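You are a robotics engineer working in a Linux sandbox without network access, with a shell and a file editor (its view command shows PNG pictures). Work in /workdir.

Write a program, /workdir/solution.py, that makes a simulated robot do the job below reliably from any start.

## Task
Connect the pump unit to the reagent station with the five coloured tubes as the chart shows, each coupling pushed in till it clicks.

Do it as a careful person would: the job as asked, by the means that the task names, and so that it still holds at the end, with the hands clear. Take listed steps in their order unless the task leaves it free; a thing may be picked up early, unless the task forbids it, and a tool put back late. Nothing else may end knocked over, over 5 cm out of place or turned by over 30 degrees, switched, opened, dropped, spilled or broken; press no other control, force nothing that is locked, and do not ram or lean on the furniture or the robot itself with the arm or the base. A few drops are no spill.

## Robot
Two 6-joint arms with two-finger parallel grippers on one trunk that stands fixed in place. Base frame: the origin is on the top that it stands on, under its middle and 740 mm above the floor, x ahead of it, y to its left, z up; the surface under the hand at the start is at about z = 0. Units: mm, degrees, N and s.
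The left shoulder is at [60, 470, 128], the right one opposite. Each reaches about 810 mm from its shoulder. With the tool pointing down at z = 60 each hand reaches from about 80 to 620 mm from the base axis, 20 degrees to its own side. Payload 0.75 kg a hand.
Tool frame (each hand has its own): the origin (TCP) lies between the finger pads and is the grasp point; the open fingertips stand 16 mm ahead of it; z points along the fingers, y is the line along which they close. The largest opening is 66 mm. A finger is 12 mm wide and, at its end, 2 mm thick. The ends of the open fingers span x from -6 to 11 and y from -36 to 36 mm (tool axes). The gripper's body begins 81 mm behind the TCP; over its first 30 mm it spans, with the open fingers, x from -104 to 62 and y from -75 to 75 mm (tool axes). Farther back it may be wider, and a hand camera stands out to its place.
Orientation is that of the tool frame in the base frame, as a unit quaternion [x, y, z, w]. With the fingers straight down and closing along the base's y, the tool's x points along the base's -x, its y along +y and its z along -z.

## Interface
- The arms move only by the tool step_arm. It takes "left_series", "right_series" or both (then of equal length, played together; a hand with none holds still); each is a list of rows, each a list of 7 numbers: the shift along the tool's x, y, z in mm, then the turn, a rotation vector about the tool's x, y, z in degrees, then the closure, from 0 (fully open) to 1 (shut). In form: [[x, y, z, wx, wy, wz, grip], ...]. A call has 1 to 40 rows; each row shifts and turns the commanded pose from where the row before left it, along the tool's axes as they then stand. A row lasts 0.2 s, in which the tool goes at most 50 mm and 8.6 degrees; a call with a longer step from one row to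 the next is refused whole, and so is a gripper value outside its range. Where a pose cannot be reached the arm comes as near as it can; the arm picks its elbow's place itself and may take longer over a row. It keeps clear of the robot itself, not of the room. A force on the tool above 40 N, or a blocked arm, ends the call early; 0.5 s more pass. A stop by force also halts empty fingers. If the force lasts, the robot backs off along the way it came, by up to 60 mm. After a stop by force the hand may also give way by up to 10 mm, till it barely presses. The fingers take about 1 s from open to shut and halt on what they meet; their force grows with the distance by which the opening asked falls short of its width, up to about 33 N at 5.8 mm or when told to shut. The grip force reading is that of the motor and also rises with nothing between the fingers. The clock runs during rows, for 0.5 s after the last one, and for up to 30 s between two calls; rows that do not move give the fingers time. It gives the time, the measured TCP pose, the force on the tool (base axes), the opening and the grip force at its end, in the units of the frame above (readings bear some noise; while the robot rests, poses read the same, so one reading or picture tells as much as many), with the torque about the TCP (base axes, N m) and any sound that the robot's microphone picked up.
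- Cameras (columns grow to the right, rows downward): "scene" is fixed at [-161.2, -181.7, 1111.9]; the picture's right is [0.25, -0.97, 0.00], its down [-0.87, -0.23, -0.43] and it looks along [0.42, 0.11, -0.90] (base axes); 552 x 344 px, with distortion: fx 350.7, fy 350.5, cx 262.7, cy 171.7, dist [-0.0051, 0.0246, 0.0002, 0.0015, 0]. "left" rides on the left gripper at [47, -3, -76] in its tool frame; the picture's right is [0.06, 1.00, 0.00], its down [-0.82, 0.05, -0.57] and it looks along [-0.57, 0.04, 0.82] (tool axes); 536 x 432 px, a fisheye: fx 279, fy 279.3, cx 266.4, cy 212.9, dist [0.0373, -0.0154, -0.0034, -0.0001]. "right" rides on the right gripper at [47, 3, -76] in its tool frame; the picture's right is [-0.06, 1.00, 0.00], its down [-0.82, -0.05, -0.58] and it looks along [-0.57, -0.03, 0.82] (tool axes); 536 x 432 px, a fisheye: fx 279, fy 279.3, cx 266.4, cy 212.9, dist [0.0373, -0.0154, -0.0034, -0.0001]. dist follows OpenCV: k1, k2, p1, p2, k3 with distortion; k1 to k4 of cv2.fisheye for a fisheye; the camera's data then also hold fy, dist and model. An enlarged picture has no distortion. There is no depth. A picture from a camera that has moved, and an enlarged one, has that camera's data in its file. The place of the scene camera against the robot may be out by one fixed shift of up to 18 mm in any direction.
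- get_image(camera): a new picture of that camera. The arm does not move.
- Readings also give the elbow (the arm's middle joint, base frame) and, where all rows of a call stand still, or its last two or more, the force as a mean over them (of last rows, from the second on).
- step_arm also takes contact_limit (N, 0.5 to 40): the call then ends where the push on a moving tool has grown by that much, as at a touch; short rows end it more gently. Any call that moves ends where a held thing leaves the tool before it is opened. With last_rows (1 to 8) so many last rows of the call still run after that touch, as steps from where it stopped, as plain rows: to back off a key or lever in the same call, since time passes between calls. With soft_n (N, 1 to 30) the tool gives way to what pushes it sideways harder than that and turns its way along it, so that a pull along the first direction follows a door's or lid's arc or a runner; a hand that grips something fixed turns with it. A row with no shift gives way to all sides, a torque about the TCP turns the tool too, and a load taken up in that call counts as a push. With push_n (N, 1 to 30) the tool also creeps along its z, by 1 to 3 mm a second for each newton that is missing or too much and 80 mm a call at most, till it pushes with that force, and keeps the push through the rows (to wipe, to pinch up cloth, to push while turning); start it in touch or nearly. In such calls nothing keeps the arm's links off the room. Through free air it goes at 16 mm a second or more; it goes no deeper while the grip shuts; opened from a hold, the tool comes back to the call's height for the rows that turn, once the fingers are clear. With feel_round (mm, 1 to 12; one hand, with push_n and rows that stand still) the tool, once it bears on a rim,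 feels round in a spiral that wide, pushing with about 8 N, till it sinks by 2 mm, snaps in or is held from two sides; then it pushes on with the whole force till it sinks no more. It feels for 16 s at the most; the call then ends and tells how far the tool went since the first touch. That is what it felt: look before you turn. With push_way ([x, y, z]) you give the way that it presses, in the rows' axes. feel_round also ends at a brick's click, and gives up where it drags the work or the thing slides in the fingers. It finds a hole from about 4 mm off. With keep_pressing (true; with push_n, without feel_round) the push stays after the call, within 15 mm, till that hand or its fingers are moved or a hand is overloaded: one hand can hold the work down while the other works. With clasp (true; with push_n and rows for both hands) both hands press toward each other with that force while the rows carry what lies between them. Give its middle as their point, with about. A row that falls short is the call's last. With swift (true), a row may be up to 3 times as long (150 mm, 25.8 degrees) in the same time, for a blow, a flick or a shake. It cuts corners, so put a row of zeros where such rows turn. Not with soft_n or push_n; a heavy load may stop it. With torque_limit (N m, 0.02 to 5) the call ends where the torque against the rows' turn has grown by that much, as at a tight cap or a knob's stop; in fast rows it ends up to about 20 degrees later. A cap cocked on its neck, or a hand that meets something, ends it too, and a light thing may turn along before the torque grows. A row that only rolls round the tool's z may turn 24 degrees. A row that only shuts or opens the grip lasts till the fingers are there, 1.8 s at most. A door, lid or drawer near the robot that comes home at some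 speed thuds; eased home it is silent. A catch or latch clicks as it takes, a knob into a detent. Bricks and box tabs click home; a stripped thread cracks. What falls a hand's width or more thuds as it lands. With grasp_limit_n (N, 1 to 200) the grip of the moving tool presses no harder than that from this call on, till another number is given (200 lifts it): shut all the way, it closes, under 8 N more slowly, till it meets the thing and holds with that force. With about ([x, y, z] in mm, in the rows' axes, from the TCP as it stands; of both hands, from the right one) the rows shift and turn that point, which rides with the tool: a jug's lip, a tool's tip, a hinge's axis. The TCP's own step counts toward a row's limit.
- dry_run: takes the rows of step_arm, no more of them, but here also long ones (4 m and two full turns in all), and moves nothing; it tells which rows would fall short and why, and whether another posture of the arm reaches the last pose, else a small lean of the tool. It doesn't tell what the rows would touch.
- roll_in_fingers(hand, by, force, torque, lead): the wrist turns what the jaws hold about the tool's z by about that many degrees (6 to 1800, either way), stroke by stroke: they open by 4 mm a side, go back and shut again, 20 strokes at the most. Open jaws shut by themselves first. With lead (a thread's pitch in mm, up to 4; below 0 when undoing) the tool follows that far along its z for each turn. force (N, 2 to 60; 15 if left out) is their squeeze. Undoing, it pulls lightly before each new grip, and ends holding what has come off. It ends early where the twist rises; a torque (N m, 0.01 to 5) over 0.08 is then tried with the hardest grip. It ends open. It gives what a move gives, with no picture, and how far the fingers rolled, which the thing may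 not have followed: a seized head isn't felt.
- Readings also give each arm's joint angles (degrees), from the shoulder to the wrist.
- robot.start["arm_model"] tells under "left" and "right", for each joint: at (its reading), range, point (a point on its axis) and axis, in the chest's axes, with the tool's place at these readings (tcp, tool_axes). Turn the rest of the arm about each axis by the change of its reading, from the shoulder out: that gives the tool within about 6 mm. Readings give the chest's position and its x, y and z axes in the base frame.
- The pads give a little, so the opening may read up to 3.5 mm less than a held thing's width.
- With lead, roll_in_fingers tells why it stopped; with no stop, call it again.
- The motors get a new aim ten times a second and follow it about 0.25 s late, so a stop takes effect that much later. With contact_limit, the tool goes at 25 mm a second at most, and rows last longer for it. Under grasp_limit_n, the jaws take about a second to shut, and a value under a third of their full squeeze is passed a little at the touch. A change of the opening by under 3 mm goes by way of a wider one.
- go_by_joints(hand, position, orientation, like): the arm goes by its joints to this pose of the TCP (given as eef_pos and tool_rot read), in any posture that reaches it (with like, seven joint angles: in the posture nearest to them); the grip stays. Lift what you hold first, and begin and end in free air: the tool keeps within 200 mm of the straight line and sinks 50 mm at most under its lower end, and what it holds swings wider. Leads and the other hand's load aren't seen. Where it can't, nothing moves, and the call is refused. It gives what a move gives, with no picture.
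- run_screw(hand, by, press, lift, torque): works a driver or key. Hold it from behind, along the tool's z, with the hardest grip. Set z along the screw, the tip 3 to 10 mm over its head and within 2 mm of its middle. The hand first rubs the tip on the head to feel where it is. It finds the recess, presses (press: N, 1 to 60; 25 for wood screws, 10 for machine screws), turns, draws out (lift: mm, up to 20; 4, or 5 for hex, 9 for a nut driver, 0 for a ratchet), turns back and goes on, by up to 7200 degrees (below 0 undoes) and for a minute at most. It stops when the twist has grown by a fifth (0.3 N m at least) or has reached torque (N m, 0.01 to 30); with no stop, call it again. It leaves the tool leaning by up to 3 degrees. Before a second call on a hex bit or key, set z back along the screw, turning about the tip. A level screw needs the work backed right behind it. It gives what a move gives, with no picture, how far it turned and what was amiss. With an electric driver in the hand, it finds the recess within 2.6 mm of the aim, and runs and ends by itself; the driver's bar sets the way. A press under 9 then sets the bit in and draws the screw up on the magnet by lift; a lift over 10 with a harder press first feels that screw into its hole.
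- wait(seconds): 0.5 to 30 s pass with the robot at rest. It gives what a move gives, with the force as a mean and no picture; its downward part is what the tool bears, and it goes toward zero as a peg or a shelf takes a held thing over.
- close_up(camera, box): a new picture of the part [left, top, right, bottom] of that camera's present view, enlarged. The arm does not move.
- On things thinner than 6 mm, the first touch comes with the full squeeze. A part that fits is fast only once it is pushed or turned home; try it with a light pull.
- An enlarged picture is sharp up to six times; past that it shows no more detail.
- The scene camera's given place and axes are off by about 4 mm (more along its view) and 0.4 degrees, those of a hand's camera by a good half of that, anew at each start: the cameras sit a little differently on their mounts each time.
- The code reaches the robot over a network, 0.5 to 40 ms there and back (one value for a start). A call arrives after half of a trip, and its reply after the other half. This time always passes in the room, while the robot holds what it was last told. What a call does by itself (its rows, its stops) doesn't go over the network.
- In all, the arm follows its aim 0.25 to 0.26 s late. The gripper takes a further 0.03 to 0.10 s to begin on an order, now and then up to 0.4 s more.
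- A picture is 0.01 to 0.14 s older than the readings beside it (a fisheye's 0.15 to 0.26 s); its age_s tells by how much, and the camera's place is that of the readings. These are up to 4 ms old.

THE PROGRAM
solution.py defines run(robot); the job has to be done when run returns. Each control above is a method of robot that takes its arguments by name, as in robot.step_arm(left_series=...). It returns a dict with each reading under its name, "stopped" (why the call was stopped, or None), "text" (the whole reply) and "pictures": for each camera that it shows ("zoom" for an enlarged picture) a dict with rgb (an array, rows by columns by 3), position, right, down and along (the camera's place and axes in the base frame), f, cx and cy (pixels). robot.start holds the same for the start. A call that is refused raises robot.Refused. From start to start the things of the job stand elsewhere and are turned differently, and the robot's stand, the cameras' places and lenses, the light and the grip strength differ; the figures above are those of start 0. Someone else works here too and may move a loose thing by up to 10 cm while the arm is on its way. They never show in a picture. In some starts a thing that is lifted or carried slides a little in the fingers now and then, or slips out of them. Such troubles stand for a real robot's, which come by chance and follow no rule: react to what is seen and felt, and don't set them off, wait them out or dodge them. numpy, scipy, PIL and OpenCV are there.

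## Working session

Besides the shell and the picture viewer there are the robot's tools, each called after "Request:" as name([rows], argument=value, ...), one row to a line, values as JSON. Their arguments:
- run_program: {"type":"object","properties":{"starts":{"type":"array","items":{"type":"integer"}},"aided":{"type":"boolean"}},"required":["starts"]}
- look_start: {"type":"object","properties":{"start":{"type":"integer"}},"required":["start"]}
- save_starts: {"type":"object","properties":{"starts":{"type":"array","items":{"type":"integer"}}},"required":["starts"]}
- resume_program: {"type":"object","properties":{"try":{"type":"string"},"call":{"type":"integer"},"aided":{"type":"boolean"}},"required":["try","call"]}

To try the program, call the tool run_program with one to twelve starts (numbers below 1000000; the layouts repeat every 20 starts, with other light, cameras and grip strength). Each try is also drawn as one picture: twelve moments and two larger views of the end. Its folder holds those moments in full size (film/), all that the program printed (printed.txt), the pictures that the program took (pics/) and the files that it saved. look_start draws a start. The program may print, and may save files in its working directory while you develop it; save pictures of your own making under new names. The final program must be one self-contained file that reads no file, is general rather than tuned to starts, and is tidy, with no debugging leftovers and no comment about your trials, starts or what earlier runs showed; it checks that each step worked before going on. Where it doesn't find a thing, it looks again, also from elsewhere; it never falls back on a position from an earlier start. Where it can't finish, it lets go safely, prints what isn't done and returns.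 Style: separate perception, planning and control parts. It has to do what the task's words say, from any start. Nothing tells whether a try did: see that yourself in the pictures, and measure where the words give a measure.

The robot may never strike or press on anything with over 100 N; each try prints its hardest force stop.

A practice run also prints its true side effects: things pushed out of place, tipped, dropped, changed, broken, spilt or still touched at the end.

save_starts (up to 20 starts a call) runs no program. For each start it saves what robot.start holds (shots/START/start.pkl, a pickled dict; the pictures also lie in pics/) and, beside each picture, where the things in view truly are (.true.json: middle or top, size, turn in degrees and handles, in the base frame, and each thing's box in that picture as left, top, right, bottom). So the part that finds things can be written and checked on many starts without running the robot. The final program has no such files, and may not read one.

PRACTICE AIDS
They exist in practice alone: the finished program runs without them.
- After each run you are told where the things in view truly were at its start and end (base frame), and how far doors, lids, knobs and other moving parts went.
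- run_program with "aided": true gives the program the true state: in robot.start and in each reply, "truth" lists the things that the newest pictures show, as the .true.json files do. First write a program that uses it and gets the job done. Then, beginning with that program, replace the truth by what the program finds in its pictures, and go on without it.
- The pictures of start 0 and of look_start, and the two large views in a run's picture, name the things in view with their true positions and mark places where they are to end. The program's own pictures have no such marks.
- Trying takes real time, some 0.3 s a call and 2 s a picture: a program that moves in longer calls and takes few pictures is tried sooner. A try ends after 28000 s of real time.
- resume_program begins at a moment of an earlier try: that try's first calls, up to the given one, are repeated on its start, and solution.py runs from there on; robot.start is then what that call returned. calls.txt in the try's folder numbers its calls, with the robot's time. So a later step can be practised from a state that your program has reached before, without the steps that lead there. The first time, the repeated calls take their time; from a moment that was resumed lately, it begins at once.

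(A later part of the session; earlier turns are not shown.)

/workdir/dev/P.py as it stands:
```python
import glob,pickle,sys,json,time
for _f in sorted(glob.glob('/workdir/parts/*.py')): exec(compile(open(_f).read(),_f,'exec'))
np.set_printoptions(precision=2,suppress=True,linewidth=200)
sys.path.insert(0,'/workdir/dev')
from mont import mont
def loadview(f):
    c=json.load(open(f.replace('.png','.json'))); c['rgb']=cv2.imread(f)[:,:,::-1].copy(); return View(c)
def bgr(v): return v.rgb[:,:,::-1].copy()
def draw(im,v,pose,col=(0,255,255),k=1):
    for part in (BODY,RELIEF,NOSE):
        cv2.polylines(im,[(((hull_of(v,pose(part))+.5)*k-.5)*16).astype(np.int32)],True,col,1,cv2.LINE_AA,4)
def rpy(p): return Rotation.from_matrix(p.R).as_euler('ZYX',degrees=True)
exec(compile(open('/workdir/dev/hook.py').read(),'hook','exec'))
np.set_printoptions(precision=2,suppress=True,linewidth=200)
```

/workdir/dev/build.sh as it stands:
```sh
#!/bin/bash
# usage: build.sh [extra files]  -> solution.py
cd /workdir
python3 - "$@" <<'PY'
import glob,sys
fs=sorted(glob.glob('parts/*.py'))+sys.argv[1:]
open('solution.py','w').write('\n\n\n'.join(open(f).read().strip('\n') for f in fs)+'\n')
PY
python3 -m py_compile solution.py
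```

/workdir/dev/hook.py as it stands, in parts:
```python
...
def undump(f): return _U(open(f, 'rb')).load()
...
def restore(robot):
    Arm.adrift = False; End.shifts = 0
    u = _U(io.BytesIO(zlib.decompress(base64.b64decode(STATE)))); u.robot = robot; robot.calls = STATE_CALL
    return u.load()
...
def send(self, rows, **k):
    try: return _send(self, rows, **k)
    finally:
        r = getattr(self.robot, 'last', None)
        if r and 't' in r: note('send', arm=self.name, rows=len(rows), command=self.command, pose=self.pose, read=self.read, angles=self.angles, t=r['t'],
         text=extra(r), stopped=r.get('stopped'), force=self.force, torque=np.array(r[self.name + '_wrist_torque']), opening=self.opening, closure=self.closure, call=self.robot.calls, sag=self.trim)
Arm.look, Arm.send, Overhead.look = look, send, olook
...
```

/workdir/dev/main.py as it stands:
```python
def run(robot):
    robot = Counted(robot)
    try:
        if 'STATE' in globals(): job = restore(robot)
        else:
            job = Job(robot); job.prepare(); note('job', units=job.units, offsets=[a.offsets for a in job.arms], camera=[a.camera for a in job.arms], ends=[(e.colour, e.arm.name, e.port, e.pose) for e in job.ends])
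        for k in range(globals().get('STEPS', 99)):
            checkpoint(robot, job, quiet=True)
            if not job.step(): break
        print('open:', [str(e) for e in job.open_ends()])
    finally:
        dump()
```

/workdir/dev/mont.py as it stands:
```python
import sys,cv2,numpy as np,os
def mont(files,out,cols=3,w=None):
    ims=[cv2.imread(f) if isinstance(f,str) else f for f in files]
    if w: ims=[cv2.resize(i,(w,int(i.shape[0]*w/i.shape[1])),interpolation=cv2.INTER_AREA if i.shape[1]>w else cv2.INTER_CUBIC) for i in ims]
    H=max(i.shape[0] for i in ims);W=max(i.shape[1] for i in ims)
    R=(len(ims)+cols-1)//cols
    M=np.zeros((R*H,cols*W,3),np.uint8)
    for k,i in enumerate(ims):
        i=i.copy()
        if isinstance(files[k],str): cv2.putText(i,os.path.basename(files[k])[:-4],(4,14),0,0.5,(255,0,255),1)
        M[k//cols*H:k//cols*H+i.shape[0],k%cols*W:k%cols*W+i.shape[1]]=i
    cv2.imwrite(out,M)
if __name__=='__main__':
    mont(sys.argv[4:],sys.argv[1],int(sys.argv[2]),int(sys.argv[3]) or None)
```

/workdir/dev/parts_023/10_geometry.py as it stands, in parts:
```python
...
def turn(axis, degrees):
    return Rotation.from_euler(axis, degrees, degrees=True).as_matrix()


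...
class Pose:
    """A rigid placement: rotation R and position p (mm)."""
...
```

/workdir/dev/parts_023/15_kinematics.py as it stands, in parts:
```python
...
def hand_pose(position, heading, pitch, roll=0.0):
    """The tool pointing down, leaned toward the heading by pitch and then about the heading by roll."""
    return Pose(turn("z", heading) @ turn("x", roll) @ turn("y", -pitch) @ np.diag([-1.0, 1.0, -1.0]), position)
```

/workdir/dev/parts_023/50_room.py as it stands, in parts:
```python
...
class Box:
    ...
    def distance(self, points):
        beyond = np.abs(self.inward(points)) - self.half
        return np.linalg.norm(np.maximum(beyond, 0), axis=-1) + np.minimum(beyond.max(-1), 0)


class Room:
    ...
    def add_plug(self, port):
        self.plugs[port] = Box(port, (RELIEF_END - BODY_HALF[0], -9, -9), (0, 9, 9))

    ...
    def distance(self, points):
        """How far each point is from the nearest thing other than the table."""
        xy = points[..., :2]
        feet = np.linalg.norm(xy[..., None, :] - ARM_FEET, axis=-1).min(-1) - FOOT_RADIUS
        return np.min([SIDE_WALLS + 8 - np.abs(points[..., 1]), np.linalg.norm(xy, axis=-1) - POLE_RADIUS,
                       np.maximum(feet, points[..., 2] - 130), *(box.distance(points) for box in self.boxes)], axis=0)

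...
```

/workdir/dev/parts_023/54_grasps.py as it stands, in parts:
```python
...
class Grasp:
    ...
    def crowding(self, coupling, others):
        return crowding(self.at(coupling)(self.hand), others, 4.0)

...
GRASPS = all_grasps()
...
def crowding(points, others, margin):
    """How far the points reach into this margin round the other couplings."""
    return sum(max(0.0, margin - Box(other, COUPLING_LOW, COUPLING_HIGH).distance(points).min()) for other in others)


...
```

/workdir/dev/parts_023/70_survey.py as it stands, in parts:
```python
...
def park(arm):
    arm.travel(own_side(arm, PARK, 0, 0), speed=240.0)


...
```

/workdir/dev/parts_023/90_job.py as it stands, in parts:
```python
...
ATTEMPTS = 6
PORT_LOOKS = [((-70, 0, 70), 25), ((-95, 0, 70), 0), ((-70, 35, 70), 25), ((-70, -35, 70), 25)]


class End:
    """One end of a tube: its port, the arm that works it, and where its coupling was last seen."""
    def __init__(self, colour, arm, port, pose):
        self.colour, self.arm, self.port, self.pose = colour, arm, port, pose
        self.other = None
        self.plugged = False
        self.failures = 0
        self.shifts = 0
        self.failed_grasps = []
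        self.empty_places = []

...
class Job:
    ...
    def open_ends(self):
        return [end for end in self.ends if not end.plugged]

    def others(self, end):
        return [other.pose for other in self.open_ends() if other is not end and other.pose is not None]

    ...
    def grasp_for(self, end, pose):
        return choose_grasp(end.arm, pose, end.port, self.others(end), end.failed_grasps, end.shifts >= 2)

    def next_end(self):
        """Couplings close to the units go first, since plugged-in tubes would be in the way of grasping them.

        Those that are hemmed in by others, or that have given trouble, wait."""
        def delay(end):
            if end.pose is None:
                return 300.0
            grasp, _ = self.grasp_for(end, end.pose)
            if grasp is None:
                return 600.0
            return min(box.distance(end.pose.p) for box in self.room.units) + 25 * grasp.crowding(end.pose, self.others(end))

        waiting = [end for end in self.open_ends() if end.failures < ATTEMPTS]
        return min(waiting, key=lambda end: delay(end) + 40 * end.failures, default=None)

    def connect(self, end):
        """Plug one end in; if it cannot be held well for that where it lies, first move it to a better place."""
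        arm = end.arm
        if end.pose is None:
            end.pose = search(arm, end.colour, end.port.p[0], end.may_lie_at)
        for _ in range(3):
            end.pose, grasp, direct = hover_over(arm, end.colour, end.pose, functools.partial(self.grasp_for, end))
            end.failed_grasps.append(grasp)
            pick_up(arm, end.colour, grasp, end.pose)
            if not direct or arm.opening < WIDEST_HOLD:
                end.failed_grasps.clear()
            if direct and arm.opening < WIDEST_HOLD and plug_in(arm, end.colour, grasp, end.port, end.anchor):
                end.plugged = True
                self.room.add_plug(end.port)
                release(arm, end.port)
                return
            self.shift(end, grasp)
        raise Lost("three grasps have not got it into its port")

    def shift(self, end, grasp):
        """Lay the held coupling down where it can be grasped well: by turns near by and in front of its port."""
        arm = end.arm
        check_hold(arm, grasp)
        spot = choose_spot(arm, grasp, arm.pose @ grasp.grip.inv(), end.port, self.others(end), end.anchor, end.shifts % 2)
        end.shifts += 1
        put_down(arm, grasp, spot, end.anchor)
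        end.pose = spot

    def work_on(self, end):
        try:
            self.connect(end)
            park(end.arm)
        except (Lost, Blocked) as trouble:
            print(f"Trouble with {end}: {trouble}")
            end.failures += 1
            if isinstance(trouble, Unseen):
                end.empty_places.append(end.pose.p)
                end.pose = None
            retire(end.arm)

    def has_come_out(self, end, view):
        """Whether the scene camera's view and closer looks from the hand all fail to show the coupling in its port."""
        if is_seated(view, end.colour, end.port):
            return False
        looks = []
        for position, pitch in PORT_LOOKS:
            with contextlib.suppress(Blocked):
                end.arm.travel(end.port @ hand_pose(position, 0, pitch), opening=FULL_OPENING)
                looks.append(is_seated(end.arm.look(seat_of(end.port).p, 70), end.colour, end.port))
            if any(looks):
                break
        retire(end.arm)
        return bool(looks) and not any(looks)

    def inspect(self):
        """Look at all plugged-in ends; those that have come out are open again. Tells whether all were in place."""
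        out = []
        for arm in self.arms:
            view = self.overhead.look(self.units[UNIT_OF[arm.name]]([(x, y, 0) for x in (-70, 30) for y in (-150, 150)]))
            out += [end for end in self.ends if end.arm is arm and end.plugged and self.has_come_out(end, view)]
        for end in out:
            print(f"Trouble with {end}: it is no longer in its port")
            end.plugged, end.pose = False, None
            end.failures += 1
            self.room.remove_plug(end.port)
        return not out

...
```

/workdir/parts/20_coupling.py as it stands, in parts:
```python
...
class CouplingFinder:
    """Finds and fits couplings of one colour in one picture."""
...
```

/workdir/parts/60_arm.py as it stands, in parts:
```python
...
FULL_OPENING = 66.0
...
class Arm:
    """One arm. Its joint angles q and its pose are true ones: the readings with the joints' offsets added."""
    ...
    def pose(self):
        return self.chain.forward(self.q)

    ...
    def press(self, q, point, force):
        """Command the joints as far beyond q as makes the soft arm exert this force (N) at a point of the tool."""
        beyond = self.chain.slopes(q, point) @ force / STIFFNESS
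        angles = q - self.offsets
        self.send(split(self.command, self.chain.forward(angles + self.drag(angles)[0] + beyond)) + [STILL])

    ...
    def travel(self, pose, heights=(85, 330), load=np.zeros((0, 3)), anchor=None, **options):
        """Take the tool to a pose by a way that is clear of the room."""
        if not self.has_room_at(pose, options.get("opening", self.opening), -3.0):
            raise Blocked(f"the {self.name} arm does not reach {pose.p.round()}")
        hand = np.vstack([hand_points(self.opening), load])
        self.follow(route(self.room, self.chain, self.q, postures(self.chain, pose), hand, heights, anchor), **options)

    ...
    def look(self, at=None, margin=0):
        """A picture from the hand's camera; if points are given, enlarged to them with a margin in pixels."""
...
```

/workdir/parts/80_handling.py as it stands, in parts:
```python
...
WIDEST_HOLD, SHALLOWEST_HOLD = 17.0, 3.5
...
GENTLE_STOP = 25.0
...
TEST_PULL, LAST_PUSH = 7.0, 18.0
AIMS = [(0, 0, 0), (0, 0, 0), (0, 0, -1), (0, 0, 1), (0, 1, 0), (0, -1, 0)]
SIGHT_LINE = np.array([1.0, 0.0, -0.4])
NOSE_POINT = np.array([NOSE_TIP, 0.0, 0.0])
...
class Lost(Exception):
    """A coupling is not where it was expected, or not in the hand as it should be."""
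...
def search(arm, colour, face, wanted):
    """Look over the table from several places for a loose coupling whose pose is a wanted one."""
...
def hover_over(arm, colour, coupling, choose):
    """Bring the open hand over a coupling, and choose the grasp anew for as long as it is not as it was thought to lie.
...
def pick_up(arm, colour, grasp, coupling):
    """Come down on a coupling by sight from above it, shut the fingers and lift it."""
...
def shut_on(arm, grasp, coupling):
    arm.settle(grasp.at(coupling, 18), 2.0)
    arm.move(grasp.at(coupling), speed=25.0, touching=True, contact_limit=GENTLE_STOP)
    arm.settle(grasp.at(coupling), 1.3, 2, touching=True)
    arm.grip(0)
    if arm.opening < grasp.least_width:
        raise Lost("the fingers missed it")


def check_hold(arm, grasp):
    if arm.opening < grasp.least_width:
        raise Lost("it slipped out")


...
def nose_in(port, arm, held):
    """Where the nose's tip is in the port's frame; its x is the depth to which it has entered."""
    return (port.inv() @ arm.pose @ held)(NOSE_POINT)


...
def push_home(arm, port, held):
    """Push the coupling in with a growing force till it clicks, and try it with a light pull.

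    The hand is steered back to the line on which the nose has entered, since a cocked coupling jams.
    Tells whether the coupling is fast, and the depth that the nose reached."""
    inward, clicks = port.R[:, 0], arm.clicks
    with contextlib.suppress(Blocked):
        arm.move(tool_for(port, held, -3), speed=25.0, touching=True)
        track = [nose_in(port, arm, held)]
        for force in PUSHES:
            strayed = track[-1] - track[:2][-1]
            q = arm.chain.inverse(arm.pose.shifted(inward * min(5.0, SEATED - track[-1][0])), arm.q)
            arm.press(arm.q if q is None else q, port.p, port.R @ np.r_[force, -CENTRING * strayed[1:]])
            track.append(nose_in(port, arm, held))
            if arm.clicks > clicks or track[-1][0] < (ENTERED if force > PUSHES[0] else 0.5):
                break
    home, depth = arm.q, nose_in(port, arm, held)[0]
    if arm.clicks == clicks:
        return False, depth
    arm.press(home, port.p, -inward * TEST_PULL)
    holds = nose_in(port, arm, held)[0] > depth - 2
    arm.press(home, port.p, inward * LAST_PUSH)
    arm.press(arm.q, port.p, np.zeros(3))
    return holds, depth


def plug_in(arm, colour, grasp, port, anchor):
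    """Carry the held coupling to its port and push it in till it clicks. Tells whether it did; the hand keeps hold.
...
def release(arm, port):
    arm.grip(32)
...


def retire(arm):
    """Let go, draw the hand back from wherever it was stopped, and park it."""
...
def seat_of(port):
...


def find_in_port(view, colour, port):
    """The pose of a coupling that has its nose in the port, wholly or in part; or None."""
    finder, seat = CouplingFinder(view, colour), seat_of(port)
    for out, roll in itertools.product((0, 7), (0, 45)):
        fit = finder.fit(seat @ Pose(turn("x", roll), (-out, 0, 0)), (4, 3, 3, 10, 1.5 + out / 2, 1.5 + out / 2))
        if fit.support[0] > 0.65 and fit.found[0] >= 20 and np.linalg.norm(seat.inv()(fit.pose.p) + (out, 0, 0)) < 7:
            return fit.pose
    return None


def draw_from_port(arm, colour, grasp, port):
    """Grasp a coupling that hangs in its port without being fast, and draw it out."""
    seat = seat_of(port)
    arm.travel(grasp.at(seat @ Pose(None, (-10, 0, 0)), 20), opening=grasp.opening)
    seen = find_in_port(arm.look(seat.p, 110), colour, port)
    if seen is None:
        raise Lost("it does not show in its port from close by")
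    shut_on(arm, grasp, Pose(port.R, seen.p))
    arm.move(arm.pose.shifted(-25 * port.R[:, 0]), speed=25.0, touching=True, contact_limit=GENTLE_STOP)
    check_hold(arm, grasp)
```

```bash
cd /workdir && pgrep -af t31; python3 - <<'EOF'
def sub(p, old, new):
    s=open(p).read(); assert s.count(old)==1,(p,old,s.count(old)); open(p,'w').write(s.replace(old,new))
H='parts/80_handling.py'; J='parts/90_job.py'
sub(H,'''    arm.press(home, port.p, -inward * TEST_PULL)
    holds = nose_in(port, arm, held)[0] > depth - 2
    arm.press(home, port.p, inward * LAST_PUSH)
    arm.press(arm.q, port.p, np.zeros(3))
    return holds, depth
''','''    arm.press(home, port.p, -inward * TEST_PULL)
    holds = nose_in(port, arm, held)[0] > depth - 2
    with contextlib.suppress(Blocked):
        arm.press(home, port.p, inward * LAST_PUSH)
        arm.press(arm.q, port.p, np.zeros(3))
    return holds, depth
''')
s=open(J).read()
old=s[s.index('    def next_end(self):'):s.index('    def shift(self')]
new='''    def next_end(self):
        """Couplings close to the units go first, since plugged-in tubes would be in the way of grasping them.

        One that has not been seen is sought before that. Those that are hemmed in by others, or that have given trouble, wait."""
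        def delay(end):
            if end.pose is None:
                return 300.0 * end.was_missed
            grasp, _ = self.grasp_for(end, end.pose)
            if grasp is None:
                return 600.0
            return min(box.distance(end.pose.p) for box in self.room.units) + 25 * grasp.crowding(end.pose, self.others(end))

        waiting = [end for end in self.open_ends() if end.failures < ATTEMPTS]
        return min(waiting, key=lambda end: delay(end) + 40 * end.failures, default=None)

    def seek(self, end):
        end.was_missed = True
        end.pose = search(end.arm, end.colour, end.port.p[0], end.may_lie_at)
        end.was_missed = False

    def take_up(self, end):
        """Pick a coupling up from the table. Gives the grasp, and whether it can be plugged in from that."""
        end.pose, grasp, direct = hover_over(end.arm, end.colour, end.pose, functools.partial(self.grasp_for, end))
        end.failed_grasps.append(grasp)
        pick_up(end.arm, end.colour, grasp, end.pose)
        squarely = end.arm.opening < WIDEST_HOLD
        if squarely or not direct:
            end.failed_grasps.clear()
        return grasp, direct and squarely

    def connect(self, end, hanging):
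        """Plug one end in; if it cannot be held well for that where it lies, first move it to a better place."""
        arm = end.arm
        for k in range(3):
            grasp, direct = (draw_from_port(arm, end.colour, end.port), True) if hanging and k == 0 else self.take_up(end)
            if direct and plug_in(arm, end.colour, grasp, end.port, end.anchor):
                end.plugged = True
                self.room.add_plug(end.port)
                release(arm, end.port)
                return
            self.shift(end, grasp)
        raise Lost("three grasps have not got it into its port")

'''
s=s.replace(old,new)
old=s[s.index('    def work_on(self'):s.index('        for end in out:')]
new='''    def work_on(self, end):
        try:
            hanging = end.failures > 0 and self.shows_in_port(end, closely=end.pose is None)
            if hanging or end.pose is not None:
                self.connect(end, hanging)
            else:
                self.seek(end)
            park(end.arm)
        except (Lost, Blocked) as trouble:
            print(f"Trouble with {end}: {trouble}")
            end.failures += 1
            if isinstance(trouble, Unseen):
                end.empty_places.append(end.pose.p)
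                end.pose = None
            retire(end.arm)

    def shows_in_port(self, end, closely):
        """Whether the scene camera or else, if asked for, closer looks from the hand show the coupling in its port."""
        if find_in_port(self.overhead.look(end.port([(x, y, 0) for x in (-110, 70) for y in (-90, 90)])), end.colour, end.port):
            return True
        for position, pitch in PORT_LOOKS if closely else ():
            with contextlib.suppress(Blocked):
                end.arm.travel(end.port @ hand_pose(position, 0, pitch), opening=FULL_OPENING)
                if find_in_port(end.arm.look(seat_of(end.port).p, 70), end.colour, end.port):
                    return True
        return False

    def inspect(self):
        """Look at all plugged-in ends; those that have come out are open again. Tells whether all were in place."""
        out = []
        for arm in self.arms:
            out += [end for end in self.ends if end.arm is arm and end.plugged and not self.shows_in_port(end, closely=True)]
            retire(arm)
'''
s=s.replace(old,new); open(J,'w').write(s)
sub(J,"        self.plugged = False\n        self.failures","        self.plugged = False\n        self.was_missed = False\n        self.failures")
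sub(H,'''def draw_from_port(arm, colour, grasp, port):
    """Grasp a coupling that hangs in its port without being fast, and draw it out."""
    seat = seat_of(port)
''','''def draw_from_port(arm, colour, port):
    """Grasp a coupling that hangs in its port without being fast, and draw it out. Gives the grasp."""
    seat, grasp = seat_of(port), GRASPS[0]
''')
sub(H,'''contact_limit=GENTLE_STOP)
    check_hold(arm, grasp)
''','''contact_limit=GENTLE_STOP)
    check_hold(arm, grasp)
    return grasp
''')
EOF
cat dev/state.sh dev/steps.py; ls runs/023_start113/ck*; cat v/multi.txt
```

```text
#!/bin/bash
# usage: state.sh run_folder call -> dev/state.py
python3 - "$1" "$2" <<'PY'
import sys,base64,zlib
b=open(f'{sys.argv[1]}/ck_{sys.argv[2]}.pkl','rb').read()
open('/workdir/dev/state.py','w').write(f'STATE_CALL = {sys.argv[2]}\nSTATE = {base64.b64encode(zlib.compress(b))!r}\n')
PY
STEPS = 4
runs/023_start113/ck_119.pkl
runs/023_start113/ck_131.pkl
runs/023_start113/ck_162.pkl
runs/023_start113/ck_194.pkl
runs/023_start113/ck_235.pkl
runs/023_start113/ck_265.pkl
runs/023_start113/ck_300.pkl
runs/023_start113/ck_330.pkl
runs/023_start113/ck_360.pkl
runs/023_start113/ck_39.pkl
runs/023_start113/ck_395.pkl
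runs/023_start113/ck_418.pkl
runs/023_start113/ck_441.pkl
runs/023_start113/ck_464.pkl
runs/023_start113/ck_487.pkl
runs/023_start113/ck_84.pkl
```

```bash
cd /workdir && python3 - <<'EOF'
def sub(p, old, new):
    s=open(p).read(); assert s.count(old)==1,(p,old,s.count(old)); open(p,'w').write(s.replace(old,new))
H='parts/80_handling.py'; J='parts/90_job.py'
s=open(J).read()
old=s[s.index('    def shows_in_port(self'):s.index('        for end in out:')]
new='''    def shows_in_port(self, end, gaps, closely):
        """Whether the scene camera or else, if asked for, closer looks from the hand show the coupling in its port."""
        view = self.overhead.look(end.port([(x, y, 0) for x in (-110, 70) for y in (-90, 90)]))
        seen = find_in_port(view, end.colour, end.port, gaps)
        if seen is None and closely:
            seen = look_at_port(end.arm, end.colour, end.port, gaps)
            retire(end.arm)
        return seen is not None

    def inspect(self):
        """Look at all plugged-in ends; those that have come out are open again. Tells whether all were in place."""
        out = [end for end in self.ends if end.plugged and not self.shows_in_port(end, HOME, closely=True)]
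'''
s=s.replace(old,new); open(J,'w').write(s)
sub(J,"self.shows_in_port(end, closely=end.pose is None)","self.shows_in_port(end, PART_WAY, closely=end.pose is None)")
sub(J,"PORT_LOOKS = [((-70, 0, 70), 25), ((-95, 0, 70), 0), ((-70, 35, 70), 25), ((-70, -35, 70), 25)]\n","")
s=open(H).read()
old=s[s.index('def find_in_port('):s.index('def draw_from_port')]
new='''def find_in_port(view, colour, port, gaps):
    """The pose of a coupling that sits in the port with about one of these gaps between its body and the face; or None."""
    finder = CouplingFinder(view, colour)
    for gap, roll in itertools.product(gaps, (0, 45)):
        guess = seat_of(port) @ Pose(turn("x", roll), (-gap, 0, 0))
        fit = finder.fit(guess, (4, 3, 3, 10, 1.5 + gap / 2, 1.5 + gap / 2))
        if fit.support[0] > 0.65 and fit.found[0] >= 20 and np.linalg.norm(fit.pose.p - guess.p) < 7:
            return fit.pose
    return None


def look_at_port(arm, colour, port, gaps):
    """Look for a coupling in its port with the hand's camera, from several places. Gives its pose, or None."""
    for position, pitch in PORT_LOOKS:
        with contextlib.suppress(Blocked):
            arm.travel(port @ hand_pose(position, 0, pitch), opening=FULL_OPENING)
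            seen = find_in_port(arm.look(seat_of(port).p, 70), colour, port, gaps)
            if seen is not None:
                return seen
    return None


'''
s=s.replace(old,new); open(H,'w').write(s)
sub(H,"find_in_port(arm.look(seat.p, 110), colour, port)","find_in_port(arm.look(seat.p, 110), colour, port, PART_WAY)")
sub(H,"SIGHT_LINE = ","HOME, PART_WAY = (0,), (0, 7)\nPORT_LOOKS = [((-70, 0, 70), 25), ((-95, 0, 70), 0), ((-70, 35, 70), 25), ((-70, -35, 70), 25)]\nSIGHT_LINE = ")
sub('dev/hook.py',"    Arm.adrift = False; End.shifts = 0\n","    Arm.adrift = False; End.shifts = 0; Arm.clicks = 0; End.was_missed = False\n")
sub('dev/hook.py',"force=self.force,","force=np.array(r[self.name + '_wrist_force']),")
EOF
dev/state.sh runs/023_start113 119; echo "STEPS = 1" > dev/steps.py; dev/build.sh dev/hook.py dev/state.py dev/steps.py dev/main.py; cat v/multi.txt
```

```text
(no output)
```

Request:
resume_program(try="023_start113", call=119)

```text
start 113: the program ran to its end; ended at 211 s after 33 calls; force stops 0; side effects: none; picture: runs/024_start113/film.png
truly, at the start (base frame, mm): blue tube middle [416.0, -83.0, 3.0]; blue coupling middle [400.0, 204.0, 8.0], turned 95.0 degrees; blue coupling middle [446.0, -370.0, 8.0], turned 105.0 degrees; green tube middle [340.0, -91.0, 3.0]; green coupling middle [328.0, 197.0, 8.0], turned -11.0 degrees; green coupling middle [338.0, -378.0, 8.0], turned -32.0 degrees; red tube middle [374.0, 29.0, 3.0]; red coupling middle [359.0, 317.0, 8.0], turned 27.0 degrees; red coupling middle [386.0, -259.0, 8.0], turned 79.0 degrees; yellow tube middle [206.0, 97.0, 3.0]; yellow coupling middle [218.0, 385.0, 8.0], turned -67.0 degrees; yellow coupling middle [194.0, -191.0, 8.0],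 turned -109.0 degrees; black tube middle [304.0, 39.0, 3.0]; black coupling middle [288.0, 326.0, 8.0], turned -11.0 degrees; black coupling middle [310.0, -249.0, 8.0], turned 47.0 degrees
truly, at the end (base frame, mm): blue tube middle [306.0, 50.0, 28.0]; blue coupling middle [448.0, 160.0, 60.0], turned -95.0 degrees; blue coupling middle [448.0, -52.0, 60.0], turned -4.0 degrees; green tube middle [283.0, -72.0, 3.0]; green coupling middle [327.0, 199.0, 8.0], turned -37.0 degrees; green coupling middle [343.0, -346.0, 8.0], turned 6.0 degrees; red tube middle [379.0, 29.0, 3.0]; red coupling middle [362.0, 315.0, 8.0], turned 111.0 degrees; red coupling middle [386.0, -258.0, 8.0], turned 61.0 degrees; yellow tube middle [206.0, 97.0, 3.0]; yellow coupling middle [218.0, 385.0, 8.0], turned -67.0 degrees; yellow coupling middle [194.0, -191.0, 8.0], turned -109.0 degrees; black tube middle [267.0, 43.0, 3.0]; black coupling middle [288.0, 326.0, 8.0], turned -121.0 degrees; black coupling middle [294.0, -235.0, 8.0], turned -49.0 degrees
open: ['the green coupling for the pump', 'the green coupling for the station', 'the yellow coupling for the pump', 'the yellow coupling for the station', 'the black coupling for the pump', 'the black coupling for the station', 'the red coupling for the pump', 'the red coupling for the station']
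```

```bash
cd /workdir; python3 dev/story.py runs/024_start113 v | cut -c1-500; cat v/multi.txt; pgrep -af t31 | head -3
```

```text
 | 
     held [ 3.1  0.4 13.9] [ 178.5  -38.1 -177. ] [ 0.8  0.3 -0.3] [ 3.8 -0.4 -0.1] [ 8.1 -0.5  0.9] [ 9.5 -0.4  0.9] [13.6 -0.6  0.6]*13.6 [13.  -0.5  1.2] [13.5 -0.5  0.8] [13.3 -0.5  1.1] ok
overhead hits 131 sure 129 things 55 of 56 missed [('5', 9)] false [] time 2.59
hand hits 154 sure 130 things 56 of 56 missed [] false [('115:12', 0.77, array([446.,   8.,  14.])), ('115:12', 0.76, array([ 428., -238.,   13.])), ('115:14', 0.79, array([398.,  61.,  30.])), ('115:21', 0.89, array([400., 110.,  -1.])), ('103:25', 0.94, array([ 372., -325.,   38.])), ('7:16', 0.84, array([408., 181.,  33.])), ('5:14', 0.77, array([401.,  -9.,   8.])), ('5:23', 0.78, array([359.,  -7.,  21.])), ('11:25', 0.78, array([ 412., -165.,   39.])), ('3:25', 0.96, array([ 371., -330.,   37.])), ('15:21', 0.77, array([414.,  73.,  -8.])), ('14:16', 0.76, array([406., 181.,  29.]))] time 2.58
```

```bash
cd /workdir && dev/build.sh dev/hook.py dev/main.py && rm -rf dev/parts_025 && cp -r parts dev/parts_025 && cat > dev/judge.py <<'EOF'
# usage: judge.py batch: clicks, troubles and times of each run
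exec(open('/workdir/dev/P.py').read())
for run in sorted(glob.glob(f'runs/{sys.argv[1]}_*')):
    L=undump(run+'/log.pkl'); n=lambda k: sum(e['kind']==k for e in L)
    sends=[e for e in L if e['kind']=='send']
    print(run[5:],'picks',n('pick'),'pushes',n('push'),'ok',sum(e['kind']=='pushed' and bool(e['ok']) for e in L),'snaps',sum('snap' in e['text'] for e in sends),
          'thuds',sum('thud' in e['text'] for e in sends),'stops',[(e['call'],e['stopped'][:50]) for e in sends if e['stopped']],'t',sends[-1]['t'])
EOF
ls runs/024_start113
```

```text
calls.txt
ck_119.pkl
film
film.png
log.pkl
pics
printed.txt
solution.py
```

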